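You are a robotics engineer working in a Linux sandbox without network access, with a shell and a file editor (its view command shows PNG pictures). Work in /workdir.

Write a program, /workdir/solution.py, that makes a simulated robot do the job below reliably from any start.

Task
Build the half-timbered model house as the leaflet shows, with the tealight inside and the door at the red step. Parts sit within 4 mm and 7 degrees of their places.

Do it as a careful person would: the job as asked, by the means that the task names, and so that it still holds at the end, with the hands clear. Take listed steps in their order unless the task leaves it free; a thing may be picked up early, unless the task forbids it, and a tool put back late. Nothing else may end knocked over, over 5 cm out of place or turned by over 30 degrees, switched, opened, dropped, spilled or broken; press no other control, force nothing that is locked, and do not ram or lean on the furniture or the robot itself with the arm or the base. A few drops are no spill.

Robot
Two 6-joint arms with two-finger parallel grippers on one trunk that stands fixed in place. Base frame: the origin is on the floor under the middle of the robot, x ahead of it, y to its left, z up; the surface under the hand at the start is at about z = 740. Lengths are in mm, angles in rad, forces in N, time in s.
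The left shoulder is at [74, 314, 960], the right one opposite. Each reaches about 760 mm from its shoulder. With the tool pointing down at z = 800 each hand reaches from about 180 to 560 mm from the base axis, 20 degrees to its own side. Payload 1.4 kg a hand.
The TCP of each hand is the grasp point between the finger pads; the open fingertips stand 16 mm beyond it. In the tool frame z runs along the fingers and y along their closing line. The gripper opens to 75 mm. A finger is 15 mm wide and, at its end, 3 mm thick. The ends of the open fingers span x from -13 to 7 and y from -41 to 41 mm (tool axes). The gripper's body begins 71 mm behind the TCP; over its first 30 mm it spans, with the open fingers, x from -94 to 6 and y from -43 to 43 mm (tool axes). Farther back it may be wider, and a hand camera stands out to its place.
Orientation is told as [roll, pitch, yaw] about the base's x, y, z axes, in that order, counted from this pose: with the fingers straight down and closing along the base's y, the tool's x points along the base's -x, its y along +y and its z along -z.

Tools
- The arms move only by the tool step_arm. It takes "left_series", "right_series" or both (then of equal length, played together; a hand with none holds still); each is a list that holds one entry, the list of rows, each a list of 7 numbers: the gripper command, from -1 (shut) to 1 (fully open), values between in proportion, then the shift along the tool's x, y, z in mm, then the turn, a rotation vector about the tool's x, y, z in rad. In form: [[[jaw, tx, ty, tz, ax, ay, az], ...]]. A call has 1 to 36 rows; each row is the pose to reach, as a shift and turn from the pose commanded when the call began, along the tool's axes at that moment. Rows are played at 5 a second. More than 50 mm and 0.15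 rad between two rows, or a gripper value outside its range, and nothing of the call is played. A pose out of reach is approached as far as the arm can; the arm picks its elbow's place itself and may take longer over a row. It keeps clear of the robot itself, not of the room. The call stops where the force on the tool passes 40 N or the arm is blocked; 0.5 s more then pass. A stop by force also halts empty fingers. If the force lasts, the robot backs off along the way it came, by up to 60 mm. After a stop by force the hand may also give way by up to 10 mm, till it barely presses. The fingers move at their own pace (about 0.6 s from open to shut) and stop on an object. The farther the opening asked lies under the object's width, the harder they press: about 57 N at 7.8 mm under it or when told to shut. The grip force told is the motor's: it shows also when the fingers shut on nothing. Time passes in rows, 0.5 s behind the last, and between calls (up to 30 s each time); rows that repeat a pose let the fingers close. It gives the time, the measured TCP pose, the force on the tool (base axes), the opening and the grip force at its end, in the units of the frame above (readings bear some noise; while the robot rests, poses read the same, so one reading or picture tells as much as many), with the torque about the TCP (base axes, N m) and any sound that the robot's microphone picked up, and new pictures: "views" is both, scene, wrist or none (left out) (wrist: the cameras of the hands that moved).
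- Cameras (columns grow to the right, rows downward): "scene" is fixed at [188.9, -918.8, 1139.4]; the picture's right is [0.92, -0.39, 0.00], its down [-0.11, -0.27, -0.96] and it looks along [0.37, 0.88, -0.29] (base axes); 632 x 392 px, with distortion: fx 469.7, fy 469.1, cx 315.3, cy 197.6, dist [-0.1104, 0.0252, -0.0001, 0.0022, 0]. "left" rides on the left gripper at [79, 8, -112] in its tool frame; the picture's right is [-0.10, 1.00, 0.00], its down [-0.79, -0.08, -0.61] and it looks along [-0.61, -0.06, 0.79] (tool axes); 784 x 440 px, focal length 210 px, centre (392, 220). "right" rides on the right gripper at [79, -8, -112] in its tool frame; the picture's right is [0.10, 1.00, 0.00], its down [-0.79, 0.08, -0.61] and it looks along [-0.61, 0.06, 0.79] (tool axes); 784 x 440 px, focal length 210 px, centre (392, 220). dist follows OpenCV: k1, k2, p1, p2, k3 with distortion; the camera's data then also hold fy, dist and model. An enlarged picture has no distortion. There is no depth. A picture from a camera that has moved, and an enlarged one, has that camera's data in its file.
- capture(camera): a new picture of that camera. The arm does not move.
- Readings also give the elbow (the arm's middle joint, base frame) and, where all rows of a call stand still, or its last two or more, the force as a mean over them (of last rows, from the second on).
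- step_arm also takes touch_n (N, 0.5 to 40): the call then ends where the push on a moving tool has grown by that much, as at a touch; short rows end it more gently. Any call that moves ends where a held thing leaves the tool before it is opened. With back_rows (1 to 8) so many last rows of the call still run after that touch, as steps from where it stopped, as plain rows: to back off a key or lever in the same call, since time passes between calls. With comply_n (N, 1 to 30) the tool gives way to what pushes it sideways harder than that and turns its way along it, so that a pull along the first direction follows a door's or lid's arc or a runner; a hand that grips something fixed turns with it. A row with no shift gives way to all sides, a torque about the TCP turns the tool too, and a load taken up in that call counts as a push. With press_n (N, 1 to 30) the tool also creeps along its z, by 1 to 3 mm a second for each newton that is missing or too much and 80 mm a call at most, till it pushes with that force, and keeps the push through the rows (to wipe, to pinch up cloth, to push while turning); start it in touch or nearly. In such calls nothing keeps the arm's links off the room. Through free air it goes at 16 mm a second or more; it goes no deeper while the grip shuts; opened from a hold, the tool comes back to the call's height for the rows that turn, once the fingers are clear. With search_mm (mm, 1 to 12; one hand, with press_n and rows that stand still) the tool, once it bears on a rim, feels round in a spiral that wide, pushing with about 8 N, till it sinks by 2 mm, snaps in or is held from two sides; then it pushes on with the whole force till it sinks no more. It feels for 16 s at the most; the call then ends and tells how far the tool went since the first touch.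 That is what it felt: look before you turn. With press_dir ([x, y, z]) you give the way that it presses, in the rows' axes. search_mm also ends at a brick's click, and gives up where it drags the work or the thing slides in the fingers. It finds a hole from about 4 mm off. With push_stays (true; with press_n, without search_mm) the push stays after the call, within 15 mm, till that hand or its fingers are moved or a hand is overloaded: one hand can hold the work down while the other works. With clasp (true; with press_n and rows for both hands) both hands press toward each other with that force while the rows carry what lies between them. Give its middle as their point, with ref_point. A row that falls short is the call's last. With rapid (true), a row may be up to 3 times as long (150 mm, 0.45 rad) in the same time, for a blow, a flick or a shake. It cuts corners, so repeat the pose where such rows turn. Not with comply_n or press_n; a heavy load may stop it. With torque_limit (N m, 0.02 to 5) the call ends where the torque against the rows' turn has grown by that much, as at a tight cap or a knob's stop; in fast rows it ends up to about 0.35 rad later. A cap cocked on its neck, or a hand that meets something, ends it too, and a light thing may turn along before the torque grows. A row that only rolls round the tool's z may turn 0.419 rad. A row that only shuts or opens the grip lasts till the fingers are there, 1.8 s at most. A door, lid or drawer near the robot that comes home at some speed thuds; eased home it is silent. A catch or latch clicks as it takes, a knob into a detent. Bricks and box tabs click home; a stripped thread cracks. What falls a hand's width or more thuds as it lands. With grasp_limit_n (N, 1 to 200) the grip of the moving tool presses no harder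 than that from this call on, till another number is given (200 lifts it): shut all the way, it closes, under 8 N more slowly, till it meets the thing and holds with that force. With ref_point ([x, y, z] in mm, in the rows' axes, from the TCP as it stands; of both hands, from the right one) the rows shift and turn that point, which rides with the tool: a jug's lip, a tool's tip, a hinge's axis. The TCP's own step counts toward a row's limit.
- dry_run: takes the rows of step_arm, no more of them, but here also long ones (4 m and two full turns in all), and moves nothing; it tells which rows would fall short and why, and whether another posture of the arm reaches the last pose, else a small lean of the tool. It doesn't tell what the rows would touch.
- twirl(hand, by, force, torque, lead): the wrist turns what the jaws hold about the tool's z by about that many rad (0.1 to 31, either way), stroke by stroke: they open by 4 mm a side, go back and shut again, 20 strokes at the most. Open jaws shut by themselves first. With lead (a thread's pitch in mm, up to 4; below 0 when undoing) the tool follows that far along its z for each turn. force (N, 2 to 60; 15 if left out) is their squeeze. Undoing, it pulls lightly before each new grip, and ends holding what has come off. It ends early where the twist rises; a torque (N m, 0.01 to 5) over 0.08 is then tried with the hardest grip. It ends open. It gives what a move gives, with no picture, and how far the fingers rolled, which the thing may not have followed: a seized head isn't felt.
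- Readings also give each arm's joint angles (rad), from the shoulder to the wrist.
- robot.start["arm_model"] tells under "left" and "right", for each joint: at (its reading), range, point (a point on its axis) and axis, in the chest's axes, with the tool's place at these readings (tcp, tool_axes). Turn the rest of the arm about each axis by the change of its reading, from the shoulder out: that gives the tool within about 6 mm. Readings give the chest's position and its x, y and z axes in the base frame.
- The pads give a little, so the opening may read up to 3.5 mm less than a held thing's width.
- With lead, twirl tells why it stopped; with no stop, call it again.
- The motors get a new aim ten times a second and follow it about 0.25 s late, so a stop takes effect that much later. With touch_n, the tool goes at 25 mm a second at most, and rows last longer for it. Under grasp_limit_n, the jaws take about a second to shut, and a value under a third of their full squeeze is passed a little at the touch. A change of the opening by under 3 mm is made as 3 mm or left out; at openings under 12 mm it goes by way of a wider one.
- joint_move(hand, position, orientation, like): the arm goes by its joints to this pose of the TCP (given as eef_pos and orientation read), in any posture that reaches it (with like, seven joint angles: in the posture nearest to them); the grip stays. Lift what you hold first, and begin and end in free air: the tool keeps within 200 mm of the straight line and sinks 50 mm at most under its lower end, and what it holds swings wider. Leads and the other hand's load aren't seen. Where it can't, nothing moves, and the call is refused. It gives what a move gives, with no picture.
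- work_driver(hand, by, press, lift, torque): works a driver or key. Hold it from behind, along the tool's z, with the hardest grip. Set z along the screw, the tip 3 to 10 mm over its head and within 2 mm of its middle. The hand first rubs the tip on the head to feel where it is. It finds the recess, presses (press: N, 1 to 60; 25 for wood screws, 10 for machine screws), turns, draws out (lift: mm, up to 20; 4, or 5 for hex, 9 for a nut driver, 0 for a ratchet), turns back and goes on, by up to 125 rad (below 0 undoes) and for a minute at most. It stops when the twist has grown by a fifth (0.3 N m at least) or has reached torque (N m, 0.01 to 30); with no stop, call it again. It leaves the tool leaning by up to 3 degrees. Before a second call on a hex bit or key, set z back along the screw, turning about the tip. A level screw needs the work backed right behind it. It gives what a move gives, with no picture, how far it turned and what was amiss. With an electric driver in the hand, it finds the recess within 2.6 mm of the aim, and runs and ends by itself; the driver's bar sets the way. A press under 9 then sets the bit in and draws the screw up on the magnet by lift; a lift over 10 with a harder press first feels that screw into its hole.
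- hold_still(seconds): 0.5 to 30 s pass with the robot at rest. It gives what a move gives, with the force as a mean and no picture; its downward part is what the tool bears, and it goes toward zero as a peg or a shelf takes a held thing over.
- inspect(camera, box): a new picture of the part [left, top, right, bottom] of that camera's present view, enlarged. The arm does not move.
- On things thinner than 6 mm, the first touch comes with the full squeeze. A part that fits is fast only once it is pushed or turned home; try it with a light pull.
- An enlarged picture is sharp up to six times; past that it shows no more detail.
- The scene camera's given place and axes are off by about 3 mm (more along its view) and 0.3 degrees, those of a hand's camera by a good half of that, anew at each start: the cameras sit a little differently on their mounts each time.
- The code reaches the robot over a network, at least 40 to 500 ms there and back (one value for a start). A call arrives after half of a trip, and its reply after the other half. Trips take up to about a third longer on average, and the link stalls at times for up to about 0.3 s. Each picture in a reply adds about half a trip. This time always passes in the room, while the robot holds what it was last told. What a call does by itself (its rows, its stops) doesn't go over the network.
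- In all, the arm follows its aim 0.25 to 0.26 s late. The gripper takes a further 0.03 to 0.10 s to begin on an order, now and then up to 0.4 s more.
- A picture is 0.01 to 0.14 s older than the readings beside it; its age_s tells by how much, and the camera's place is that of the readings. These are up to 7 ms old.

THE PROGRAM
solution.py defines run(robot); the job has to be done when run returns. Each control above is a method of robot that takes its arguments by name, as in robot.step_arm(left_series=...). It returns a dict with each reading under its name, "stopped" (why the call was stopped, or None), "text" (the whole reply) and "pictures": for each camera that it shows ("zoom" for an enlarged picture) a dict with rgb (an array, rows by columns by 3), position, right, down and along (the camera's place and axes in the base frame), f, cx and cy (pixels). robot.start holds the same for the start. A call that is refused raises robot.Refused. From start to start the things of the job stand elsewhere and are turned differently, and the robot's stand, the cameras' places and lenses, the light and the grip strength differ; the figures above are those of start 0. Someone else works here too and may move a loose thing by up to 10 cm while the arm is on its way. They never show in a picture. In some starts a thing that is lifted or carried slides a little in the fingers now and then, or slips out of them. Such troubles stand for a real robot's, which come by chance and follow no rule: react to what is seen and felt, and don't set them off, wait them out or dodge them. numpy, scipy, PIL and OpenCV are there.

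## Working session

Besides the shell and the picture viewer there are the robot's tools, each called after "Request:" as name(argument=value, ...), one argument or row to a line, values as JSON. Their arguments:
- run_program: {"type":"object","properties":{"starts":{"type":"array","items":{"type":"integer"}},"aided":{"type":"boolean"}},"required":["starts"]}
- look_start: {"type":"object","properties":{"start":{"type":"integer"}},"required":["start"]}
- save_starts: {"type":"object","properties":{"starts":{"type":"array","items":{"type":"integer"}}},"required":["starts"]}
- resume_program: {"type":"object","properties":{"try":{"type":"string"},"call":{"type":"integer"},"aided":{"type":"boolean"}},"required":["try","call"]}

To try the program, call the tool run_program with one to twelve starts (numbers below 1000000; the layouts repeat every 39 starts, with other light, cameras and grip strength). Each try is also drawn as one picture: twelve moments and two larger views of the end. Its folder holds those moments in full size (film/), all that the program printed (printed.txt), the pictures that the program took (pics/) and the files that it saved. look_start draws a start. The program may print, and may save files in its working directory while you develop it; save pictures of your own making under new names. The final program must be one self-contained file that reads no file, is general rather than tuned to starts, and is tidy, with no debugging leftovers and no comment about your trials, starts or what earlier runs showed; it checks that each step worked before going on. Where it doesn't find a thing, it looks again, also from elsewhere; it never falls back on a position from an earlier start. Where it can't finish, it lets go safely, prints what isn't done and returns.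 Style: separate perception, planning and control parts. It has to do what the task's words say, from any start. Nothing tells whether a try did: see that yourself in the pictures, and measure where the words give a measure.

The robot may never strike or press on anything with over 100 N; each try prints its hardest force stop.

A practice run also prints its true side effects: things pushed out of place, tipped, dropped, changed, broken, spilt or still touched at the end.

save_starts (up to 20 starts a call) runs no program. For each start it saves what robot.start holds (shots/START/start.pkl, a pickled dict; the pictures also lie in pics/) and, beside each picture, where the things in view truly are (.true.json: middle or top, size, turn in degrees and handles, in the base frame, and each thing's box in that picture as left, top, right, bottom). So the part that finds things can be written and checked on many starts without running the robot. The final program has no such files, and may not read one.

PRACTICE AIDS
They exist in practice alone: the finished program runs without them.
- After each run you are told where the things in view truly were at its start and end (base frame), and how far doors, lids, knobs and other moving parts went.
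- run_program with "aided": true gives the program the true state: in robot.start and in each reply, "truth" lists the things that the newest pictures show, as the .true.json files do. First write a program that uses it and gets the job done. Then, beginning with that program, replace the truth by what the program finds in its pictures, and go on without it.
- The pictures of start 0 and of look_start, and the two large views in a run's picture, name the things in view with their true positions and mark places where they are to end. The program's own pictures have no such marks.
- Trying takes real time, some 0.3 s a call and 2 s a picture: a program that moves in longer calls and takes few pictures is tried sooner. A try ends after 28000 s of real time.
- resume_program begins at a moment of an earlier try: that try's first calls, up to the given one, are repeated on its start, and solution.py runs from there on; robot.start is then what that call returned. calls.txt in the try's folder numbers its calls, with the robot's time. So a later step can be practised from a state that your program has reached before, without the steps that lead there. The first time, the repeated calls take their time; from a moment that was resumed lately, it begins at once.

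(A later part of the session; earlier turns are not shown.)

```bash
cd /workdir; cat src/60_control.py src/68_lookout.py
```

```text
# ======================================================================
# Control: moving the soft arms along planned ways
# ======================================================================

ROW_SHIFT, ROW_TURN, MOST_ROWS = 44.0, 0.13, 36
STIFFNESS = np.array([76.0, 80.0, 70.0, 10.5, 10.0, 10.0]) * 1000  # N mm for one rad
FRICTION = np.array([4.5, 15.0, 9.0, 5.0, 9.0, 8.0]) / 1000  # how far a joint lags its command
SHAKE = np.array([6.0, 16.0, -13.0, 8.0, 10.0, 8.0]) / 1000  # just frees every joint
DYING_SHAKE = np.array([2.2, -2.0, 1.8, -1.6, 1.4, -1.2, 1.0, 0.0])[:, None] * SHAKE
STRAIGHT_ELBOW = 0.34
HARDEST_PUSH = 14.0


class Trouble(Exception):
    """A step didn't go as planned."""


class Missing(Trouble):
    def __init__(self, thing):
        super().__init__(f"the {thing.kind.name} isn't where it was")
        self.thing = thing


def read_pose(reply, name):
    return pose(reply[name + "_eef_pos"], Rotation.from_euler("xyz", reply[name + "_orientation"]).as_matrix() @ FINGERS_DOWN)


def paced(path, side, pace):
    """Picks rows from a dense path of joint angles, easing in and out; at pace 1 they are the longest allowed."""
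    tools = forward(path, side)
    shifts = np.linalg.norm(np.diff(tools[:, :3, 3], axis=0), axis=1)
    turns = np.linalg.norm(np.diff(tools[:, :3, :3], axis=0), axis=(1, 2)) * ROOT_HALF
    effort = np.r_[0, np.cumsum(np.maximum(shifts / ROW_SHIFT, turns / ROW_TURN) + 1e-9)]
    for count in itertools.count(1):
        steps = np.minimum(pace, 0.35 * np.minimum(np.arange(1, count + 1), np.arange(count, 0, -1)))
        if steps.sum() >= effort[-1]:
            marks = np.cumsum(steps) / steps.sum() * effort[-1]
            return np.stack([np.interp(marks, effort, column) for column in path.T], 1)


def against_friction(start, rows):
    """Leads each joint by its lag, in the direction in which it is about to move."""
    before, after = np.vstack([start, start, rows])[:len(rows)], np.vstack([rows, rows[-1], rows[-1]])[2:]
    return rows + FRICTION * np.clip((after - before) / (0.3 * FRICTION), -1, 1)


def push_lead(joints, side, force, point=(0, 0, 0)):
    """How far the commands have to lead the joints for a point on the tool to push with a force."""
    lever = forward(joints, side)[:3, :3] @ point
    return tool_jacobian(joints, side).T @ np.r_[force, np.cross(lever, force)] / STIFFNESS


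class Arm:
    """Commands one arm. Rows are joint angles as the motors read them; poses are true ones."""

    def __init__(self, robot, world, hand):
        self.robot, self.world, self.hand = robot, world, hand
        self.command, self.command_known = None, False
        self.jaw, self.support = FULL_OPENING, 0.4 * UP  # the force that makes up for the arm's sag
        self.take_in(robot.start)

    def take_in(self, reply):
        name = self.hand.name
        self.posture = reply[name + "_joint angles"]
        self.world.take_readings(self.hand, joints_for(read_pose(reply, name), self.hand.side), reply[name + "_width"])

    def take_command(self):
        """Makes the present pose the commanded one, from which all rows count."""
        self.command = forward(self.hand.read_joints, self.hand.side)
        angles = Rotation.from_matrix(self.command[:3, :3] @ FINGERS_DOWN).as_euler("xyz")
        with contextlib.suppress(self.robot.Refused):
            self.take_in(self.robot.joint_move(hand=self.hand.name, position=self.command[:3, 3].tolist(),
                                               orientation=angles.tolist(), like=self.posture))
            self.command_known = True

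    def send(self, tools, jaws, **options):
        """Has the tool go through poses as they are read, in as few calls as the limits allow."""
        while tools:
            series, last = [], self.command
            while tools and len(series) < MOST_ROWS and gap(self.command, last)[1] < 2.4:
                share = 1 / max(1.0, *np.divide(gap(last, tools[0]), (49.0, 0.147)))
                self.jaw = jaws[0] if share < 1 else jaws.pop(0)
                last = blend(last, tools[0], share) if share < 1 else tools.pop(0)
                series.append([float(2 * self.jaw / FULL_OPENING - 1), *pose_twist(inverse(self.command) @ last).tolist()])
            try:
                reply = self.robot.step_arm(**{self.hand.name + "_series": [series]}, **options)
            except self.robot.Refused as refusal:
                raise Trouble(f"a move of the {self.hand.name} arm was refused: {refusal}") from None
            self.command = last
            self.take_in(reply)
            if reply["stopped"] or "out of reach" in reply["text"]:
                self.command, self.command_known = read_pose(reply, self.hand.name), False
                raise Trouble(f"the {self.hand.name} arm stopped: {reply['stopped'] or 'out of reach'}")

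    def play(self, rows, jaws=None):
        if not self.command_known:
            self.take_command()
        side, force = self.hand.side, self.support + UP * sum(thing.kind.weight for thing in self.world.riders(self.hand))
        rows = np.array([row + push_lead(row, side, force) for row in rows])
        rows[:, 2] = np.maximum(rows[:, 2], STRAIGHT_ELBOW)
        self.send(list(forward(rows, side)), [self.jaw] * len(rows) if jaws is None else jaws)

    def rows_for(self, tools):
        rows = self.hand.reading_for(joints_for(tools, self.hand.side))
        if joint_room(rows).min() < -0.05:
            raise Trouble(f"the {self.hand.name} arm can't reach that far")
        return rows

    def travel(self, corners, opening=None):
        """Follows a path of true joint angles through free air."""
        path = np.vstack([np.linspace(a, b, 40) for a, b in zip(corners, corners[1:])])
        rows = paced(self.hand.reading_for(path), self.hand.side, 1.0)
        rows = np.vstack([against_friction(self.hand.read_joints, rows), rows[-1]])
        half = len(rows) // 2
        self.play(rows, [self.jaw] * half + [self.jaw if opening is None else opening] * (len(rows) - half))

    def straight_rows(self, tools, pace):
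        rows, at = [], self.hand.pose
        for tool in tools:
            path = self.rows_for(np.array([blend(at, tool, share) for share in np.linspace(0, 1, 12)]))
            rows.append(against_friction(path[0], paced(path, self.hand.side, pace)))
            at = tool
        return np.vstack(rows), path[-1]

    def glide(self, *tools, pace=0.35):
        """Moves the tool along straight lines."""
        rows, end = self.straight_rows(tools, pace)
        self.play(np.vstack([rows, rows[-1], end]))

    def settle(self, tool, point=(0, 0, 0), within=1.0, pace=0.35, tries=3):
        """Brings a point on the tool to rest at its place, shaking the joints free of their friction."""
        rows, end = self.straight_rows([tool], pace)
        for attempt in range(tries):
            lead_in = rows if attempt == 0 and gap(self.hand.pose, tool)[0] > 6 else np.zeros((0, 6))
            self.play(np.vstack([lead_in, end + DYING_SHAKE]))
            miss = apply(tool, point) - apply(self.hand.pose, point)
            self.support = np.clip(self.support + 0.05 * miss.clip(-3, 3), -2, 2)
            if np.linalg.norm(miss) < within:
                break

    def press(self, tools, forces, point=(0, 0, 0)):
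        """Goes through poses and pushes, one for each row, with shaking joints."""
        rows = self.rows_for(np.array(tools)) + [push_lead(self.hand.joints, self.hand.side, force, point) for force in forces]
        self.play(np.vstack([rows + 1.3 * SHAKE * (-1.0) ** np.arange(len(rows))[:, None], rows[-1]]))

    def push(self, tools, tip, force, down):
        """Pushes a load along a path with a point of the tool, and fits the force to how far that lags."""
        self.press([blend(self.hand.pose, tools[0], share) for share in (0.3, 0.6, 0.9, 1, 1)],
                   np.outer([0, 0.2, 0.5, 0.8, 1], -down * UP), tip)
        applied = 0.0
        for before, tool in zip(tools, tools[1:]):
            way = unit((tool - before)[:3, 3] * (1, 1, 0))
            shares = np.linspace(0, 1, 4 + int(abs(force - applied) / 2))[1:]
            self.press([blend(before, tool, share) for share in shares],
                       np.outer(applied + shares * (force - applied), way) - down * UP, tip)
            lag = (apply(tool, tip) - apply(self.hand.pose, tip)) @ way
            applied, force = force, np.clip(force + 0.08 * np.clip(lag, -15, 15), 0, HARDEST_PUSH)

    def relax(self):
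        self.play([self.hand.read_joints] * 2)

    def set_jaw(self, opening, **options):
        """Opens or shuts the fingers while the arm stays as it is."""
        self.send([self.command] * 2, [opening] * 2, **options)
# ======================================================================
# Perception at work: finding the kit, and checking each step
# ======================================================================

SURVEY_POSES = [(-3 * DEG, 270, 1015), (25 * DEG, 370, 1105)]  # lean, reach and height of the tools
LOOK_SPOTS = [(x, y, TABLE_Z) for x in (620, 350) for y in (-400, -50, 100, 450)]
LOOSE_KINDS = (PLINTH, PANEL_RACK, POST_RACK, FRAME, ROOF, ROOF, GABLE, GABLE, RIDGE, CHIMNEY, TEALIGHT)
UNSEEN = pose((0, 0, -5000))
IN_RACK = spread(0.4, 0.4, 0.2, 1 * DEG, 1 * DEG, 2 * DEG)
SEATED = spread(0.6, 0.6, 0.2, 0.5 * DEG, 0.5 * DEG, 1.5 * DEG)
ASTRAY = spread([3] * 3, [5 * DEG] * 3)
SEARCH_RADIUS = 160.0


def sliding(thing, shift, turn, rise=0.0):
    """The doubt that comes of sliding over the table, in the thing's axes."""
    axes = adjoint(pose(rotation=thing.pose[:3, :3].T))
    return axes @ spread(shift, shift, rise, rise / 170, rise / 170, turn) @ axes.T


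def between_pads(thing, shift, turn, across=0.0, tilt=0.0):
    """The doubt that comes of sliding between the fingers, in the thing's axes."""
    axes = adjoint(inverse(thing.place) @ pose((0, 0, PAD)))
    return axes @ spread(shift, across, shift, tilt, turn, tilt) @ axes.T


def corners_of(thing):
    return apply(thing.pose, thing.kind.hull.corners)


def base_of(thing):
    """The thing that stands on the table, with this one on it."""
    return thing if thing.support is None else base_of(thing.support)


def offset_between(kind, place, other):
    """How far the middle of a thing lies from where it would at another pose, and how far it is turned."""
    middle = pose(kind.shape.middle)
    distance, angle = min((gap(place @ middle, other @ turn @ middle) for turn in kind.turns), key=lambda each: each[1])
    if kind.shape.round_about_z:
        angle = np.arccos(min(1.0, place[:3, 2] @ other[:3, 2]))
    return distance, angle


class Lookout:
    def __init__(self, crew):
        self.crew, self.world, self.cameras, self.sight = crew, crew.world, crew.cameras, Sight(crew.world)
        for kind in LOOSE_KINDS:
            thing = self.world.add_thing(kind, None, UNSEEN, ON_TABLE)
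            for racked, place in RACKED.get(kind, ()):
                self.world.add_thing(racked, thing, place, IN_RACK)

    def survey(self):
        """Finds the kit on the table; looks from more places for what doesn't show at first."""
        planner, views = self.crew.planner, []
        for lean, reach, height in SURVEY_POSES:
            for hand, arm in self.crew.arms.items():
                tool = pose(arm_base(hand.side) * [1, 1, 0] + (reach, 0, height), rot_y(-lean) @ FINGERS_DOWN)
                with contextlib.suppress(Trouble):
                    arm.travel([hand.joints, joints_for(tool, hand.side)])
                views.append(self.cameras[hand].wide_view())
                planner.waiting[hand] = hand.joints
        missing = [thing for thing in self.world.things if thing.support is None and not self.sight.find(views, thing)]
        planner.ground = Ground(self.sight, views)
        for spot in LOOK_SPOTS:
            if missing and (view := self.view_from_elsewhere(np.array(spot))):
                views.append(view)
                missing = [thing for thing in missing if not self.sight.find([view], thing)]
                planner.ground = Ground(self.sight, views)

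    def view_from_elsewhere(self, spot, distance=380.0, radius=SEARCH_RADIUS):
        """A view of the table round a spot, from a new place each time; None if no hand gets there."""
        for hand in sorted(self.world.hands, key=lambda hand: hand.side * spot[1] + self.crew.rng.normal(0, 80)):
            last = unit(hand.camera.pose[:3, 3] - spot)
            joints = viewpoint(self.crew.planner.room(hand), self.crew.cover(hand), spot, distance, 55 * DEG, self.crew.rng,
                               lambda q, cameras: 12 * np.maximum(unit(cameras - spot) @ last - 0.8, 0))
            with contextlib.suppress(Trouble):
                if joints is not None:
                    self.crew.make_way_for(hand)
                    self.crew.go_to(hand, joints)
                    return self.view_round(hand, spot, radius)
        return None

    def view_round(self, hand, spot, radius=SEARCH_RADIUS):
        return self.cameras[hand].view_of(np.c_[circle(radius, *spot[:2], 8), np.full(8, TABLE_Z + 30)], 0)

    def looks(self, spot):
        """Views round a spot, if there is one, and then of the whole table; each with the distance to search within."""
        if spot is not None:
            yield [self.view_round(hand, spot) for hand in self.world.hands], SEARCH_RADIUS
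        for each, radius in [(spot, SEARCH_RADIUS)] * 3 * (spot is not None) + [(np.array(each), np.inf) for each in LOOK_SPOTS]:
            if view := self.view_from_elsewhere(each):
                yield [view], radius

    def search(self, thing):
        """Looks for a thing in the seats that it may have dropped into, near where it was, and then everywhere."""
        spot = np.r_[apply(thing.pose, thing.kind.shape.middle)[:2], TABLE_Z] if thing.known else None
        boards = [each for each in self.world.things if each.kind in BOARD_TOPS and each.known and thing.kind.holds]
        floors = Room(None, np.full(MAP_SIZE, TABLE_Z), self.crew.planner.standing([thing] + self.world.riders(thing))).heights
        thing.seat = None
        if thing.kind.holds:
            self.world.reset(thing, None, UNSEEN, ON_TABLE)
        for views, radius in self.looks(spot):
            for goal in thing.haunts:
                if self.shows_at(views, thing, goal, SURE_FIT):
                    return self.accept(thing, goal)
                self.world.reset(thing, None, UNSEEN, ON_TABLE)

            def allowed(points):
                near = spot is None or np.linalg.norm(points[:, :2] - spot[:2], axis=1) < radius
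                return near & in_work_area(points) & (np.abs(look_up(floors, points) - points[:, 2]) < 5)

            if self.sight.find(views, thing, allowed, boards) and self.look_closer(thing):
                return
            if thing.kind.holds:
                self.world.reset(thing, None, UNSEEN, ON_TABLE)
        self.world.reset(thing, None, UNSEEN, ON_TABLE)

    def look_closer(self, thing):
        """Measures a part that seems to have fallen from near by, from two sides; tells whether it is there."""
        if stands_on_table(thing.kind, thing.pose) and thing.kind.stand < 10:
            return True
        views = [self.view_from_elsewhere(apply(thing.pose, thing.kind.shape.middle), 240, 80) for _ in range(2)]
        views = [view for view in views if view and self.sight.follow(view, thing, spread([4] * 3, [6 * DEG] * 3), SURE_FIT)]
        if views and thing.kind.stand > 10:
            self.sight.pick_turn(views, thing, np.arange(4 // len(thing.kind.turns)) * np.pi / 2)
        return bool(views)

    def locate(self, hand, thing, leeway=(10, 7 * DEG)):
        """Measures a thing that a hand works on; tells whether it is there, or None if it is hidden."""
        base = base_of(thing)
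        view = self.cameras[hand].view_of(np.vstack([corners_of(thing), corners_of(base)]), 10 + leeway[0])
        there = self.sight.follow(view, base, sliding(base, *leeway))
        if there and base is not thing:
            self.sight.follow(view, thing, least=POOR_FIT)
        return there

    def sight_work(self, hand, thing, goal, close):
        """Measures a held part against the place where it goes, with both cameras."""
        support, corners = goal.support, thing.kind.hull.corners
        foot = corners[corners[:, 2] < 20]
        points = np.vstack([apply(thing.pose, foot if close else corners), apply(goal.pose @ pose((0, 0, goal.depth)), foot)])
        view = self.cameras[hand].view_of(points if close or support is None else np.vstack([points, corners_of(support)]),
                                          35 if close else 10)
        if support is not None and self.sight.follow(view, support, sliding(support, 8, 5 * DEG)) is False and not close:
            raise Missing(support)
        found = self.sight_part(view, thing, goal, between_pads(thing, 4, 8 * DEG))
        if not found:
            found = self.sight.follow(view, thing, between_pads(thing, 9, 22 * DEG))
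        if goal.final:
            view = self.cameras[self.crew.other(hand)].view_of(np.vstack([points, corners_of(support)]), 10)
            found = self.sight.follow(view, support) and self.sight_part(view, thing, goal) or found
        if found is False and support is not None:
            raise Trouble(f"the {thing.kind.name} doesn't show in the hand")

    def sight_part(self, view, thing, goal, leeway=None):
        for carrier in self.world.carriers(thing.kind) if goal.final else ():
            self.sight.follow(view, carrier)
        return self.sight.follow(view, thing, leeway)

    def shows_at(self, views, thing, goal, least=GOOD_FIT):
        """Takes a part to stand at a goal, and tells whether the views show it there or close by."""
        support = goal.support
        self.world.reset(thing, support, inverse(support.pose) @ self.world.seat_pose(thing.kind, goal), SEATED)
        return any([self.sight.follow(view, support, sliding(support, 8, 5 * DEG)) is not False
                    and self.sight.follow(view, thing, ASTRAY, least, 0.1) for view in views])

    @staticmethod
    def accept(thing, goal):
        distance, angle = offset_between(thing.kind, thing.pose, goal.pose)
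        if distance > 3.5 or angle > 6 * DEG:
            raise Trouble(f"the {thing.kind.name} stands {distance:.1f} mm and {angle / DEG:.0f} degrees off")
        thing.seat = goal if goal.final else None

    def confirm(self, hand, thing, goal):
        """Looks whether a part that was let go stands at its goal."""
        points = np.vstack([corners_of(thing), corners_of(goal.support)])
        views = [self.cameras[each].view_of(points) for each in [hand, self.crew.other(hand)][:1 + goal.final]]
        if not self.shows_at(views, thing, goal):
            raise Missing(thing)
        self.accept(thing, goal)
```

```bash
cd /workdir; cat src/20_parts.py
```

```text
# ======================================================================
# The kit: what each part looks like, where it can be held, where it goes
# ======================================================================

COLOURS = {
    "unknown": (0, 0, 0), "hand": (30, 30, 30), "table": (70, 86, 64), "wood": (150, 115, 76),
    "stone": (82, 77, 71), "red": (108, 40, 31), "brass": (110, 78, 20), "dark": (14, 11, 9),
    "timber": (52, 37, 29), "plaster": (135, 130, 118), "brick": (104, 62, 45),
    "green": (40, 80, 55), "blue": (38, 67, 117), "yellow": (157, 137, 71),
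}
(UNKNOWN, HAND, TABLE, WOOD, STONE, RED, BRASS, DARK, TIMBER, PLASTER, BRICK, GREEN, BLUE,
 YELLOW) = range(len(COLOURS))

TABLE_Z = 740.0
BOARD_Z = 24.0
FRAME_Z = BOARD_Z + 78.0
GABLE_Z = FRAME_Z + 15.0
RIDGE_Z = GABLE_Z + 66.0
CHIMNEY_Z = RIDGE_Z + 22.0
SOCKETS = [(x, y) for x in (-75, 0, 75) for y in (-45, 45)]
ROOT_HALF = np.sqrt(0.5)
MAKESHIFT = 3.1


class Kind:
    """A kind of thing.

    A hold is a pad point, the closing direction, the width and a cost; from MAKESHIFT on, it only does
    for moving the thing about the table. A shove is the point where a fingertip goes, the way that it
    pushes, the height of the wall that it meets, and how high up that wall it may touch. The falls
    are the turns by which the thing can come to lie on a side.
    """

    def __init__(self, name, solids, hull=None, turns=1, holds=(), depth=0.0, stand=0.0, weight=0.2, shoves=(), falls=()):
        self.name, self.weight, self.shoves, self.falls = name, weight, shoves, falls
        self.shape = Shape(solids, round_about_z=turns > 4)
        self.hull = self.shape if hull is None else Shape(hull)
        self.turns = [flat_pose(0, 0, 0, 2 * np.pi * k / turns) for k in range(turns)]
        self.holds = holds
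        self.depth = depth  # how far it is guided, along its own z, on the way into its place
        self.stand = stand  # height of its origin over the table when it stands upright

    def lying(self, turn, floor):
        """Its pose when it lies turned like this on a floor, with its middle over the origin."""
        return pose(np.r_[-(turn @ self.shape.middle)[:2], floor - (self.hull.corners @ turn[2]).min()], turn)


def bar(a, b, width):
    """The outline of a strip between two points."""
    a, b = np.array(a, float), np.array(b, float)
    side = unit(np.array([a[1] - b[1], b[0] - a[0]])) * width / 2
    return [a - side, b - side, b + side, a + side]


def shoves_around(half_x, half_y, along_x, along_y, floor, wall, highest=np.inf, askew=(0.0,)):
    """Shoves against the four walls of a rectangle."""
    return [(point, heading + turn, wall, highest) for turn in askew for s in (-1, 1) for point, heading in
            [((x, s * half_y, floor), -s * np.pi / 2) for x in along_x]
            + [((s * half_x, y, floor), (s + 1) * np.pi / 2) for y in along_y]]


def side_falls(count):
    return [rot_y(np.pi / 2) @ rot_z(k * np.pi / 2) for k in range(count)]


def shallow_holds(z, aside, width, cost):
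    """Holds near each face of a square upright, for the fingertips alone."""
    return [((-s * aside * np.sin(angle), s * aside * np.cos(angle), z), angle, width, cost)
            for angle in (0, np.pi / 2) for s in (-1, 1)]


def plinth_kind():
    hull = [block(-104.5, 104.5, -74.6, 74.6, 0, 12, STONE), block(-88, 88, -58, 58, 12, BOARD_Z, WOOD),
            block(-59.8, -15.2, -72.8, -58, 12, 20.5, RED)]
    outer, inner = circle(22.8, sides=14), circle(20, sides=14)
    ring = [prism([outer[k - 1], outer[k], inner[k], inner[k - 1]], BOARD_Z, 27.3, BRASS) for k in range(14)]
    holes = [block(x - 6.45, x + 6.45, y - 6.45, y + 6.45, BOARD_Z - 0.3, BOARD_Z + 0.02, DARK)
             for x, y in SOCKETS]
    shoves = [(point, *rest) for point, *rest in shoves_around(88, 58, (-73, -40, 0, 40, 73), (-43, 0, 43), 12, 12, askew=(-0.2, 0.2))
              if not (point[1] == -58 and -70 < point[0] < -5)]
    return Kind("plinth", hull + ring + holes, hull + [prism(circle(23.1, sides=8), BOARD_Z, 28, BRASS)],
                weight=12.0, shoves=shoves)


def tealight_kind():
    body = prism(circle(19, sides=32), 0, 18.2, PLASTER)
    flame = [taper(circle(2.9, sides=10), circle(3.9, sides=10), 18.2, 22.5, BRASS),
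             taper(circle(3.9, sides=10), circle(1.1, sides=10), 22.5, 32.5, BRASS)]
    hull = [prism(circle(18.8, sides=12), 0, 18.2, PLASTER), block(-3.5, 3.5, -3.5, 3.5, 18.2, 33, BRASS)]
    holds = [((0, 0, z), angle, 38, cost) for angle in np.arange(12) * np.pi / 12
             for z, cost in ((16.0, 0.0), (19.0, 0.6))]
    shoves = [((-19 * np.cos(angle), -19 * np.sin(angle), 9), angle, 9, 9) for angle in np.arange(24) * np.pi / 12]
    return Kind("tealight", [body] + flame, hull, 12, holds, 3.0, shoves=shoves, falls=side_falls(1))


def post_kind(name, peg, corner):
    if corner:
        body = [(-10, 6, -10, 6), (6, 10, -10, -3.6), (-10, -3.6, 6, 10), (3.6, 10, 3.6, 10)]
    else:
        body = [(-6, 6, -3.6, 3.6), (-10, 10, 3.6, 10), (-10, 10, -10, -3.6)]
    tenon = block(-5.8, 5.8, -5.8, 5.8, -11, 0, TIMBER)
    top = 78 + peg
    solids = [block(*sides, 0, 78, TIMBER) for sides in body] + [
        tenon, prism(circle(3.9, sides=12), 78, top - 2, WOOD),
        taper(circle(3.9, sides=12), circle(2.7, sides=12), top - 2, top, WOOD)]
    hull = [block(-10, 10, -10, 10, 0, 78, TIMBER), tenon, prism(circle(4, sides=6), 78, top, WOOD)]
    holds = [((0, 0, z), angle, 20, cost) for angle in (0, np.pi / 2) for z, cost in ((60, 0.0), (68, 0.2))]
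    holds += shallow_holds(60, 5, 20, 1.5)
    return Kind(name, solids, hull, 1 if corner else 2, holds, 11.0, 11.0, falls=side_falls(4 if corner else 2))


def panel_kind(name, half, ground, prints):
    solids = [block(-half, half, -2.98, 2.98, 0, 77, WOOD), block(0.02 - half, half - 0.02, -3, 3, 0.02, 76.98, ground)]
    solids += [prism(outline, -3.01 - 0.01 * k, 3.01 + 0.01 * k, colour, 1)
               for k, (outline, colour) in enumerate(prints)]
    holds = [((x, 0, z), np.pi / 2, 6, abs(x) / 40 + cost) for x in (0, -8, 8, -15, 15)
             for z, cost in ((62, 0.0), (69, 0.4))]
    holds += [((0, y, 48), 0, 2 * half, 3.0) for y in (-8.5, 8.5) if 2 * half < 65]
    return Kind(name, solids, [block(-half, half, -3, 3, 0, 77, ground)], 2, holds, 78.0, falls=[rot_x(np.pi / 2)])


def braces(half):
    return [(bar((-half * side, 2.5), (half * side, 74.5), 6.8), TIMBER) for side in (-1, 1)]


def frame_kind():
    beams = [block(-85, 85, 35, 55, 0, 14.8, TIMBER), block(-85, 85, -55, -35, 0, 14.8, TIMBER)]
    beams += [block(x - 10, x + 10, -35, 35, 0, 14.8, TIMBER) for x in (-75, 0, 75)]
    holes = [prism(circle(4.75, x, y, 12), 14.5, 14.82, DARK) for x, y in SOCKETS]
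    holds = [((0, y, z), 0, 20, abs(y) / 20 + cost) for y in (0, -12, 12) for z, cost in ((11.5, 0.0), (14.5, 0.6))]
    shoves = shoves_around(85, 55, (-65, 0, 65), (-35, 35), 2, 13) + shoves_around(-65, -35, (-37, 37), (0,), 2, 13)
    return Kind("timber frame", beams + holes, beams, 2, holds, 25.0, weight=1.1, shoves=shoves)


def gable_kind():
    beam = block(-10, 10, -80, 80, 0, 12, TIMBER)
    wall = prism([(-70, 12), (70, 12), (16, 66), (-16, 66)], -4, 4, PLASTER, 0)
    extras, prints = [], [rectangle(-3.6, 3.6, 12, 65.98), rectangle(-40, 40, 34, 39.8)]
    for s in (-1, 1):
        extras.append(prism([(7.7 * s, 66), (16 * s, 66), (7.7 * s, 74.1)], -4, 4, TIMBER, 0))
        extras.append(prism([(70.7 * s, 12), (80 * s, 12), (76.3 * s, 17.6)], -6, 6, TIMBER, 0))
        prints.append([(60.3 * s, 12), (69.9 * s, 12), (15.9 * s, 65.98), (6.3 * s, 65.98)])
    prints = [prism(outline, -4.02, 4.02, TIMBER, 0) for outline in prints]
    holds = [((0, y, z), 0, 8, cost) for y, z, cost in ((0, 50, 0.0), (0, 58, 0.3), (-20, 48, 0.9), (20, 48, 0.9))]
    shoves = shoves_around(10, 80, (0,), (-74, 74), 2, 16, 9)
    return Kind("gable", [beam, wall] + extras + prints, [beam, wall] + extras, 2, holds, 10.0, weight=0.7, shoves=shoves)


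def ridge_kind():
    hull = [block(-100, 100, -6.9, 6.9, 0, 22, TIMBER),
            taper(rectangle(-69, 69, -6.8, 6.8), rectangle(-70.4, 70.4, -6.8, 6.8), -6, 0, TIMBER),
            block(-3.8, 3.8, -3.8, 3.8, 22, 31.7, WOOD)]
    holds = [((0, 0, z), np.pi / 2, 13.8, cost) for z, cost in ((12, 0.0), (17, 0.3))]
    holds += [((x, 0, 15), np.pi / 2, 13.8, 1.6) for x in (-30, 30)]
    holds += [((x, 0, 17), np.pi / 2, 13.8, 2.6) for x in (-50, 50)]
    holds += [((0, 0, z), 0, 7.6, MAKESHIFT) for z in (32, 34.5)]
    shoves = shoves_around(0, 6.9, (-60, -30, 30, 60), (), -4, 26, 6) + shoves_around(100, 6.9, (-88, 88), (0,), 2, 20, 12)
    return Kind("ridge beam", hull, hull, 2, holds, 8.1, 6.0, 0.5, shoves)


def roof_kind():
    def at(x, up, back=0.0):
        """A point of the dormer, up its front and back from it."""
        return x, -25.6 + ROOT_HALF * (up + back), 6 + ROOT_HALF * (up - back)

    def pane(half, low, high, proud, colour):
        outline = rectangle(-half, half, low, high)
        return Solid([at(*p, -proud) for p in outline], [at(*p, 0.2) for p in outline], colour)

    front = [(-13.1, 29.5), (13.1, 29.5), (0, 41.6)]
    hull = [block(-100, 100, -42.95, 42.95, 0, 6, RED),
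            prism([at(0, 0)[1:], at(0, 29.5)[1:], at(0, 29.5, 29.5)[1:]], -13.1, 13.1, PLASTER, 0),
            Solid([at(*p, 0.05) for p in front], [at(*p, p[1]) for p in front], RED)]
    hull += [block(x - 4, x + 4, -26, 26, -5, 0, WOOD) for x in (-65.5, 65.5)]
    prints = [Solid([at(*p) for p in front], [at(*p, 0.05) for p in front], PLASTER),
              pane(7.8, 7.7, 27.4, 0.02, TIMBER), pane(6.0, 9.5, 25.6, 0.04, YELLOW)]
    holds = [((0, -4.7, z), 0, 26.2, cost) for z, cost in ((16.5, 0.0), (19, 0.4), (21, 1.0))]
    shoves = shoves_around(100, 43, (-85, -45, 45, 85), (-28, 0, 28), -2, 8, askew=(-0.2, 0.2))
    return Kind("roof half", hull + prints, hull, 1, holds, 7.5, 5.0, 0.9, shoves)


def chimney_kind():
    solids = [block(-11.8, 11.8, -11.8, 11.8, 0, 34.5, BRICK), block(-13.7, 13.7, -13.7, 13.7, 34.5, 37.5, STONE)]
    holds = [((0, 0, z), angle, 27.4, cost) for angle in (0, np.pi / 2) for z, cost in ((31, 0.0), (36, 0.3))]
    return Kind("chimney", solids, solids, 4, holds + shallow_holds(37, 9, 27.4, 1.0), 9.7, weight=0.1,
                shoves=shoves_around(12, 12, (-4, 4), (-4, 4), 6, 31, 6), falls=side_falls(1))


PLINTH, TEALIGHT, FRAME = plinth_kind(), tealight_kind(), frame_kind()
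GABLE, RIDGE, ROOF, CHIMNEY = gable_kind(), ridge_kind(), roof_kind(), chimney_kind()
CORNER_POST, WALL_POST = post_kind("corner post", 25, True), post_kind("wall post", 13, False)
PLASTER_PANEL = panel_kind("plaster panel", 30.9, PLASTER,
                           braces(28.5) + [(rectangle(-30.85, 30.85, 35.4, 41.6), TIMBER)])
BRICK_PANEL = panel_kind("brick panel", 38.45, BRICK, braces(36))
DOOR_PANEL = panel_kind("door panel", 30.9, PLASTER,
                        [(rectangle(-21, 21, 0.1, 66.7), TIMBER), (rectangle(-18, 18, 0.1, 63.4), GREEN)])
WINDOW_PANEL = panel_kind("window panel", 30.9, PLASTER,
                          [(rectangle(-24.7, 24.7, 25.5, 64), BLUE), (rectangle(-12.5, 12.5, 28.5, 61.5), YELLOW),
                           (rectangle(-30.85, 30.85, 20.5, 25.5), TIMBER)])
POST_RACK = Kind("post rack", [block(-75, 75, -48, 48, 0, 16.7, WOOD)])
PANEL_RACK = Kind("panel rack", [block(-100, 100, -61, 61, 0, 16.7, WOOD)])
RACK_DEPTH = 13.0
BOARD_TOPS = {POST_RACK: 16.7, PANEL_RACK: 16.7, PLINTH: BOARD_Z}
LOPSIDED = (PLINTH, ROOF, POST_RACK)  # these look nearly the same when turned half round
TABLE_TOP = Shape([block(-3000, 3000, -3000, 3000, TABLE_Z - 30, TABLE_Z, TABLE)])

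RACKED = {
    POST_RACK: [(kind, flat_pose(x, y, 17, yaw * DEG)) for kind, x, y, yaw in (
        (CORNER_POST, -52, 26, 0), (CORNER_POST, 0, 26, -90), (CORNER_POST, 52, 26, 0),
        (CORNER_POST, -52, -26, -90), (WALL_POST, 0, -26, 0), (WALL_POST, 52, -26, -90))],
    PANEL_RACK: [(kind, pose((x, y, 4))) for kind, x, y in (
        (DOOR_PANEL, -54, -46), (WINDOW_PANEL, 54, -46), (PLASTER_PANEL, -54, 0),
        (PLASTER_PANEL, 54, 0), (BRICK_PANEL, -54, 46), (BRICK_PANEL, 54, 46))],
}


def roof_seat(yaw):
    """A roof half lies on the gables' slopes with its eave against their stops."""
    eave = pose((0, -70.3, GABLE_Z + 11.7), rot_x(45 * DEG))
    return flat_pose(0, 0, 0, yaw) @ eave @ pose((0, 42.95, 0))


# The parts that a part rests on, and the points on them that decide where it goes.
CARRIERS = {
    GABLE: (FRAME, [(x, y, 15) for x, y in SOCKETS]),
    RIDGE: (GABLE, [(0, 0, 66)]),
    ROOF: (GABLE, [(0, 0, 45)]),
    CHIMNEY: (RIDGE, [(-4, 0, 28), (4, 0, 28)]),
}
PEG_TOPS = (103.0, 91.0)  # a panel passes these on its way down to the grooves
ENTRY_SHIFTS = {ROOF: (0.0, 2.2)}  # where the way in lies beside the place itself

# The leaflet's steps: the parts of each, with their places on the plinth.
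LEAFLET = [
    [(TEALIGHT, pose((0, 0, BOARD_Z)))],
    [(CORNER_POST, flat_pose(x, y, BOARD_Z, yaw * DEG))
     for x, y, yaw in ((-75, -45, 0), (75, -45, 90), (75, 45, 180), (-75, 45, -90))],
    [(WALL_POST, pose((0, y, BOARD_Z))) for y in (-45, 45)],
    [(PLASTER_PANEL, pose((x, 45, BOARD_Z))) for x in (-37.5, 37.5)],
    [(BRICK_PANEL, flat_pose(x, 0, BOARD_Z, 90 * DEG)) for x in (-75, 75)],
    [(WINDOW_PANEL, pose((37.5, -45, BOARD_Z))), (DOOR_PANEL, pose((-37.5, -45, BOARD_Z)))],
    [(FRAME, pose((0, 0, FRAME_Z)))],
    [(GABLE, pose((x, 0, GABLE_Z))) for x in (-75, 75)],
    [(RIDGE, pose((0, 0, RIDGE_Z)))],
    [(ROOF, roof_seat(yaw)) for yaw in (0, np.pi)],
    [(CHIMNEY, pose((0, 0, CHIMNEY_Z)))],
]
```

```bash
cd /workdir; cat src/55_plan.py
```

```text
# ======================================================================
# Planning: which hand takes a part how, and the ways to and from it
# ======================================================================

LEANS = np.r_[-70:-40:5, -40:40:10, 40:71:5] * DEG
SLACK_TURNS = np.array([-45, -30, -15, 15, 30, 45]) * DEG  # the closing fingers turn a loose part
SLACK_TILTS = np.array([-9, -6, -3, 3, 6, 9]) * DEG  # a racked part gives way in its slot
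REGRASP_COST = 2.5
ENTRY_GAP = 3.0
HAND_CORNERS = np.vstack([PALM.corners, CAMERA_MOUNT.corners])


class Goal:
    """A pose for a part on a support (None: the table), which guides it over the given depth."""

    def __init__(self, support, place, depth, final=False):
        self.support, self.place, self.depth, self.final = support, place, depth, final

    @property
    def pose(self):
        return self.place if self.support is None else self.support.pose @ self.place

    @property
    def way_out(self):
        return self.pose[:3, 2] if self.depth else UP

    def variants(self, kind):
        return [Goal(self.support, self.place @ turn, self.depth, self.final) for turn in kind.turns]


class Grips:
    """Ways to hold a kind of part: the tool's poses in the part's frame, with widths and costs."""

    def __init__(self, kind):
        rows = [(point, angle - np.pi / 2 + flip, lean, width, cost)
                for point, angle, width, cost in kind.holds for flip in (0, np.pi) for lean in LEANS]
        self.pads, rolls, leans, self.widths, self.costs = (np.array(column, float) for column in zip(*rows))
        turns = rot_z(rolls) @ rot_y(leans) @ FINGERS_DOWN
        self.tools = pose(self.pads - PAD * turns[:, :, 2], turns)
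        self.makeshift = self.costs >= MAKESHIFT
        self.usual = (np.round(leans / DEG) % 10 == 0) & (self.costs < 0.39)
        self.plain = self.usual & (np.round(leans / DEG) % 20 == 0) & (np.round(rolls / DEG) % 45 == 0)
        self.costs += 0.7 * (leans / (45 * DEG)) ** 2


grips_for = functools.cache(Grips)


def guided_depth(thing):
    """How far a thing has to be drawn out of where it is."""
    if thing.support is None:
        return 0.0
    return thing.kind.depth if thing.support.kind is PLINTH else RACK_DEPTH


def posture_costs(hand, tools, margin=0.0):
    """The cost of reaching each tool pose; infinite where the arm can't."""
    q = joints_for(tools, hand.side)
    costs = np.full(q.shape[:-1], np.inf)
    near = joint_room(q) > -0.12
    q = q[near]
    room = joint_room(q - hand.error_at(q)) - margin
    costs[near] = np.where(room > 0, 1.5 * np.maximum(1 - room / 0.4, 0) ** 2 + 0.4 * (q[:, 4] - np.pi / 2) ** 2, np.inf)
    return costs


def free_height(depth):
    """About how far a part that is guided over this depth has to rise to be carried off."""
    return depth + (45 if depth > 50 else 18)


def station_costs(room, tools, ways, depth):
    """Rough costs of working at these tool poses, with a part that is guided along the ways."""
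    costs = posture_costs(room.hand, shifted(tools, ways * free_height(depth)))
    near = np.isfinite(costs)
    corners = apply(tools[near], HAND_CORNERS)
    clear = (corners[..., 2] - look_up(room.heights, corners)).min(-1) > 0
    costs[near] = np.where(clear, (costs[near] + posture_costs(room.hand, tools[near])) / 2, np.inf)
    return costs


def costs_at_rests(room, kind, rests, wanted):
    """Rough costs of working at each rest with each of the wanted grips."""
    places = np.reshape([rest.pose for rest in rests], (-1, 1, 4, 4))
    return station_costs(room, places @ grips_for(kind).tools[wanted], UP, 0)


def least_at_rests(rooms, kind, rests, grip_costs):
    """The least rough cost at each rest, given what each grip costs with each hand."""
    return np.hstack([costs_at_rests(room, kind, rests, np.isfinite(costs)) + costs[np.isfinite(costs)]
                      for room, costs in zip(rooms, grip_costs)]).min(1, initial=np.inf)


def tightness(distance, least):
    return np.inf if distance < least else 1.5 * max(0.0, 1 - distance / NEAR) ** 2


class Leg:
    """Corners of a way from a station into free air, as shifts of the tool, and the hand's opening on it."""

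    def __init__(self, cost=np.inf, corners=(), opening=FULL_OPENING):
        self.cost, self.corners, self.opening = cost, corners, opening


def empty_leg(room, part, tool, openings):
    """The best way for the open hand to a part that stands in the room, or away from it."""
    across = tool[:3, 1]
    upward = unit(UP - across * across[2])
    directions = [-tool[:3, 2]] + ([upward] if upward @ tool[:3, 2] > -0.97 else [])
    best, crowded = Leg(), room.including(part)
    for (opening, cost), direction in itertools.product(openings, directions):
        movers = hand_bodies(opening)
        way = cost < best.cost and crowded.way_to_free_air(tool, np.zeros(3), direction, cover_of(movers), 30)
        if not way:
            continue
        tools = shifted(tool, way[0][1::2])
        cost += np.linalg.norm(way[0][-1]) / 400
        cost += tightness(min(room.floor_clearance(movers[2:], tools), clearance(movers[2:], tools, crowded.bodies)), 3.5)
        if cost < best.cost and min(room.floor_clearance(movers[:2], tools), clearance(movers[:2], tools, [part])) > 0.4:
            cost += tightness(clearance(movers[:2], tools, room.bodies), 2.0)
            if cost < best.cost:
                best = Leg(cost, [way[0][-1]], opening)
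    return best


def laden_leg(room, kind, grip, width, tool, depth):
    """The best way for a hand with a part in it between free air and the part's seat."""
    held = [(kind.hull, inverse(grip))]
    movers = hand_bodies(width)
    out = (tool @ inverse(grip))[:3, 2] if depth else UP
    home = unit((arm_base(room.hand.side) - tool[:3, 3]) * [1, 1, 0])
    guided = out * (depth + ENTRY_GAP)
    for cost, direction in ((0.0, out), (0.2, unit(UP + 0.5 * home)), (0.4, unit(UP + 1.5 * home))):
        way = room.way_to_free_air(tool, guided, direction, cover_of(movers + held), 10)
        if not way:
            continue
        offsets, entry = way
        tools = shifted(tool, offsets)
        if cost and clearance(held, tools[entry + 1::2], room.bodies) < 1.2:
            continue
        cost += tightness(min(room.floor_clearance(movers[2:], tools[:1]), clearance(movers[2:], tools[::2], room.bodies)), 3.5)
        cost += tightness(clearance(movers[:2], tools[::2], room.bodies), 2.0)
        if np.isfinite(cost):
            return Leg(cost, [guided, offsets[-1]], width)
    return Leg()


class Taking:
    """A hand takes a part: the grip that it ends with, and the tool's pose on the part as it lies."""

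    def __init__(self, room, kind, place, depth, grip, station, width, cost):
        self.hand, self.grip, self.station, self.width = room.hand, grip, station, width
        tool = place @ station
        slack = gap(grip, station)[1]
        gaps = (FULL_OPENING,) if slack > 12 * DEG else (24, 14)
        self.approach = empty_leg(room, Body(kind.hull, place), tool,
                                  [(min(width + extra, FULL_OPENING), 0.6 * k) for k, extra in enumerate(gaps)])
        self.lift = laden_leg(room, kind, grip, width, tool, depth) if np.isfinite(self.approach.cost) else Leg()
        self.cost = cost + self.approach.cost + self.lift.cost


class Setting:
    """A hand sets a part down at a goal."""

    def __init__(self, room, kind, goal, grip, width, cost=0.0):
        self.hand, self.goal, self.grip = room.hand, goal, grip
        tool = goal.pose @ grip
        self.entry = laden_leg(room, kind, grip, width, tool, goal.depth)
        openings = [(min(width + extra, FULL_OPENING), 0.4 * k) for k, extra in enumerate((18, 11))]
        self.retreat = empty_leg(room, Body(kind.hull, goal.pose), tool, openings) if np.isfinite(self.entry.cost) else Leg()
        self.cost = cost + self.entry.cost + self.retreat.cost


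class Takings:
    """All ways for one hand to take a part that lies at a given pose, checked only when asked for."""

    def __init__(self, room, kind, place, depth, slack=True):
        self.room, self.kind, self.place, self.depth = room, kind, place, depth
        self.grips = grips = grips_for(kind)
        tweaks = [(np.eye(3), 0.0)]
        if slack and depth == 0:
            tweaks += [(rot_exp(place[2, :3] * angle), 1.5 + abs(angle / (15 * DEG)) ** 1.3)
                       for angle in SLACK_TURNS if abs(angle) * len(kind.turns) < 3]
        elif slack and depth == RACK_DEPTH:
            along = np.cross(grips.tools[:, :3, 1], UP)
            tweaks += [(Rotation.from_rotvec(along * angle).as_matrix(), 0.3 + (angle / (4.5 * DEG)) ** 2) for angle in SLACK_TILTS]
        self.stations = np.array([turned_about(grips.tools, grips.pads, turn) for turn, _ in tweaks])
        self.rough = station_costs(room, place @ self.stations, place[:3, 2] if depth else UP, depth)
        self.rough += grips.costs + np.array([cost for _, cost in tweaks])[:, None]
        self.costs = self.rough.min(0)
        self.checked = {}

    def check(self, number):
        """The best real taking with this grip; its cost replaces the rough one."""
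        if number not in self.checked:
            grips = self.grips
            tries = [Taking(self.room, self.kind, self.place, self.depth, grips.tools[number], self.stations[k, number],
                            grips.widths[number], self.rough[k, number])
                     for k in np.argsort(self.rough[:, number])[:2] if np.isfinite(self.rough[k, number])]
            self.checked[number] = min(tries, key=lambda each: each.cost)
            self.costs[number] = self.checked[number].cost
        return self.checked[number]

    def least_cost(self, most=6):
        for _ in range(most):
            if np.isinf(self.costs.min()) or self.costs.argmin() in self.checked:
                break
            self.check(self.costs.argmin())
        return min((each.cost for each in self.checked.values()), default=np.inf)

    def narrowed(self):
        """Drops all grips but some that pass the check, and gives the costs."""
        for number in np.argsort(self.costs)[:40]:
            if np.isfinite(self.costs[number]) and sum(np.isfinite(each.cost) for each in self.checked.values()) < 12:
                self.check(number)
        self.costs[[number not in self.checked for number in range(len(self.costs))]] = np.inf
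        return self.costs


class Settings:
    """All ways for one hand to set a part down at a goal, checked only when asked for."""

    def __init__(self, room, kind, goal, wanted=slice(None)):
        self.room, self.kind, self.goals, self.grips = room, kind, goal.variants(kind), grips_for(kind)
        tools = np.array([each.pose for each in self.goals])[:, None] @ self.grips.tools[wanted]
        self.costs = np.full((len(self.goals), len(self.grips.tools)), np.inf)
        self.costs[:, wanted] = station_costs(room, tools, goal.way_out, goal.depth)
        self.costs[:, self.grips.makeshift & goal.final] = np.inf
        self.checked = {}

    def check(self, turn, number):
        if (turn, number) not in self.checked:
            self.checked[turn, number] = Setting(self.room, self.kind, self.goals[turn], self.grips.tools[number],
                                                 self.grips.widths[number], self.costs[turn, number])
            self.costs[turn, number] = self.checked[turn, number].cost
        return self.checked[turn, number]

    def narrowed(self):
        """Drops all grips but some that pass the check, and gives the least cost of each."""
        totals = self.costs + self.grips.costs
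        for turn, number in zip(*np.unravel_index(np.argsort(totals, None)[:40], totals.shape)):
            if np.isfinite(totals[turn, number]) and sum(np.isfinite(each.cost) for each in self.checked.values()) < 12:
                self.check(turn, number)
        self.costs = np.full_like(self.costs, np.inf)
        for key, setting in self.checked.items():
            self.costs[key] = setting.cost
        return self.costs.min(0)


class Transfer:
    def __init__(self, taking=None, setting=None):
        self.taking, self.setting, self.thing = taking, setting, None
        self.cost = np.inf if taking is None else taking.cost + setting.cost


def rough_cost(pairs):
    return min((takings.costs + settings.costs).min() for takings, settings in pairs)


def best_transfer(pairs, most=60, limit=np.inf):
    """The cheapest transfer among pairs of takings and settings of the same hand."""
    best = Transfer()
    for _ in range(most):
        totals = [takings.costs + settings.costs for takings, settings in pairs]
        pick = int(np.argmin([total.min() for total in totals]))
        if totals[pick].min() >= min(best.cost - 0.5, limit):
            break
        (takings, settings), (turn, number) = pairs[pick], np.unravel_index(totals[pick].argmin(), totals[pick].shape)
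        if np.isfinite(takings.check(number).cost):
            best = min(best, Transfer(takings.check(number), settings.check(turn, number)), key=lambda each: each.cost)
    return best


class Planner:
    def __init__(self, world):
        self.world, self.ground, self.rng = world, None, np.random.default_rng(0)
        self.waiting = {}  # for each hand, the joint angles at which it waits while the other works

    def standing(self, without=()):
        """The robot's stand and the things, but for some; those in a hand or lost don't count."""
        return [Body(STAND, np.eye(4))] + [Body(thing.kind.hull, thing.pose) for thing in self.world.things
                                           if thing not in without and thing.support not in self.world.hands and thing.known]

    def loose_parts(self):
        return [thing for thing in self.world.things if thing.support is None and thing.known and thing.kind.holds]

    def free_table(self, bodies, overhang):
        """How far each cell of the map lies from these bodies, from foreign things and from the table's edge."""
        return np.minimum(distance_within(Room(None, self.ground.heights, bodies).heights <= TABLE_Z),
                          self.ground.inland + overhang)

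    def room(self, hand, without=(), other_joints=()):
        """The room for one hand, without some things; the other arm waits, or stands in each of the given postures."""
        other, = (each for each in self.world.hands if each is not hand)
        bodies = self.standing(without) + [Body(PILLAR, pose(arm_base(other.side)))]
        movers = [(HAND_BERTH, np.eye(4))] + [(thing.kind.hull, thing.place) for thing in self.world.riders(other)]
        for joints in other_joints or [self.waiting[other]]:
            points, _, tool = chain(joints, other.side)
            bodies += [Body(shape, tool @ inner) for shape, inner in movers]
            bodies += [Body(LINK_BERTH, pose(centre)) for centre in link_balls(points)]
        return Room(hand, self.ground.heights, bodies)

    def takings(self, thing):
        return [Takings(self.room(hand, [thing]), thing.kind, thing.pose, guided_depth(thing)) for hand in self.world.hands]

    @staticmethod
    def pairs(all_takings, goal):
        return [(takings, Settings(takings.room, takings.kind, goal, np.isfinite(takings.costs))) for takings in all_takings]

    def next_transfer(self, things, goals):
        """Which of the like things to move next, toward which of the goals, and how; None if there is no way."""
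        takings = [self.takings(thing) for thing in things]
        pairs = [[self.pairs(each, goal) for goal in goals] for each in takings]
        rough = np.minimum([[rough_cost(each) for each in row] for row in pairs], 20)
        matched = sorted(zip(*linear_sum_assignment(rough ** 2)), key=lambda match: rough[match])
        best = Transfer()
        for i, j in matched:
            transfer = best_transfer(pairs[i][j], limit=best.cost)
            if transfer.cost < best.cost:
                best, transfer.thing = transfer, things[i]
            if best.cost < 2 * REGRASP_COST:
                return best
        for i, j in matched:
            cost, transfer = self.regrasp(things[i], takings[i], goals[j], best.cost)
            if cost < best.cost:
                transfer.thing = things[i]
                return transfer
        return best if best.thing else None

    def rests_for(self, thing, bodies):
        """Goals at which a part can be left standing for a new grip."""
        kind, fallen = thing.kind, thing.support is None and thing.pose[2, 2] < 0.9
        lying = self.table_rests(kind, bodies, thing.pose[:3, :3]) if fallen else []
        racks = [(rack, place) for rack in self.world.things for racked, place in RACKED.get(rack.kind, ())
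                 if np.allclose(racked.hull.high[:2], kind.hull.high[:2]) and kind.depth == racked.depth]
        if racks:
            turns = np.arange(0, 4, 1 if kind.stand else 2) * np.pi / 2
            return lying + [Goal(rack, place @ pose(rotation=rot_z(turn)), RACK_DEPTH) for rack, place in racks for turn in turns
                            if all(gap(rider.place, place)[0] > 15 for rider in self.world.riders(rack) if rider is not thing)]
        return lying + self.table_rests(kind, bodies)

    def table_rests(self, kind, bodies, turn=np.eye(3)):
        places = pose(self.rng.uniform((200, -600, 0), (660, 600, 0), (12000, 3)), rot_z(self.rng.uniform(-np.pi, np.pi, 12000)))
        places = places @ kind.lying(turn, TABLE_Z)
        roomy = look_up(self.free_table(bodies, 10), apply(places, kind.hull.cover)).min(1) > 22
        return [Goal(None, place, 0.0) for place in places[roomy][:2500]]

    def shortlist(self, costs, count):
        """The numbers of some low costs: the lowest first, and then more and more widely picked ones."""
        luck = self.rng.gumbel(size=len(costs))
        picks = np.concatenate([np.argsort(costs - weight * luck)[:count // 3] for weight in (0, 0.3, 1)])
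        return [number for number in dict.fromkeys(picks) if np.isfinite(costs[number])]

    def regrasp(self, thing, takings, goal, limit=np.inf):
        """The cost of reaching a goal by way of one rest, or else of two, and the transfer to the first."""
        kind, rests = thing.kind, self.rests_for(thing, self.standing([thing]))
        grips, rooms = grips_for(kind), [each.room for each in takings]
        finals = [Settings(room, kind, goal) for room in rooms]
        there = least_at_rests(rooms, kind, rests, [each.narrowed() for each in takings])
        onward = least_at_rests(rooms, kind, rests, [each.narrowed() + grips.costs for each in finals]) + REGRASP_COST
        best = limit, Transfer()
        for k in self.shortlist(there + onward, 18):
            if there[k] + onward[k] < best[0] - 1.5:
                first = best_transfer(self.pairs(takings, rests[k]), 12)
                second = [(Takings(each.room, kind, rests[k].pose, rests[k].depth, False), each) for each in finals]
                cost = first.cost + REGRASP_COST + (best_transfer(second, 20).cost if first.cost < best[0] else 0)
                best = min(best, (cost, first), key=lambda each: each[0])
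        if np.isinf(best[0]) and np.isfinite(there).any() and np.isfinite(onward).any():
            plain = np.hstack([costs_at_rests(room, kind, rests, grips.plain) + grips.costs[grips.plain] / 2 for room in rooms])
            onward = (plain + (plain + onward[:, None]).min(0)).min(1) + REGRASP_COST
            for k in self.shortlist(there + onward, 18):
                first = best_transfer(self.pairs(takings, rests[k]), 12)
                if np.isfinite(first.cost):
                    return first.cost + onward[k], first
        return best

    def clearing(self, thing, kept_free):
        """A transfer that takes a part off some room that is needed, to where it is easy to take again."""
        kind, takings = thing.kind, self.takings(thing)
        grips, rests = grips_for(kind), self.rests_for(thing, self.standing([thing]) + kept_free)
        later = [each.room.including(kept_free[-1]) for each in takings]
        there = least_at_rests([each.room for each in takings], kind, rests, [each.narrowed() for each in takings])
        again = least_at_rests(later, kind, rests, [np.where(grips.plain, grips.costs, np.inf)] * 2)
        best = Transfer()
        for k in self.shortlist(there + np.minimum(again, 8), 12):
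            transfer = best_transfer(self.pairs(takings, rests[k]), 12)
            if transfer.cost < best.cost:
                transfer.cost += min(Takings(room, kind, transfer.setting.goal.pose, 0.0, False).least_cost() for room in later)
                best = min(best, transfer, key=lambda each: each.cost)
        best.thing = thing
        return best if np.isfinite(best.cost) else None

    def setting_for(self, hand, thing, goals):
        """The best way to set down a held thing as it now sits in the fingers."""
        room, grip = self.room(hand), inverse(thing.place)
        costs = np.array([station_costs(room, (goal.pose @ grip)[None], goal.way_out, goal.depth)[0] for goal in goals])
        tries = [Setting(room, thing.kind, goals[k], grip, hand.opening, costs[k]) for k in self.shortlist(costs, 24)]
        return min((each for each in tries if np.isfinite(each.cost)), key=lambda each: each.cost, default=None)
```

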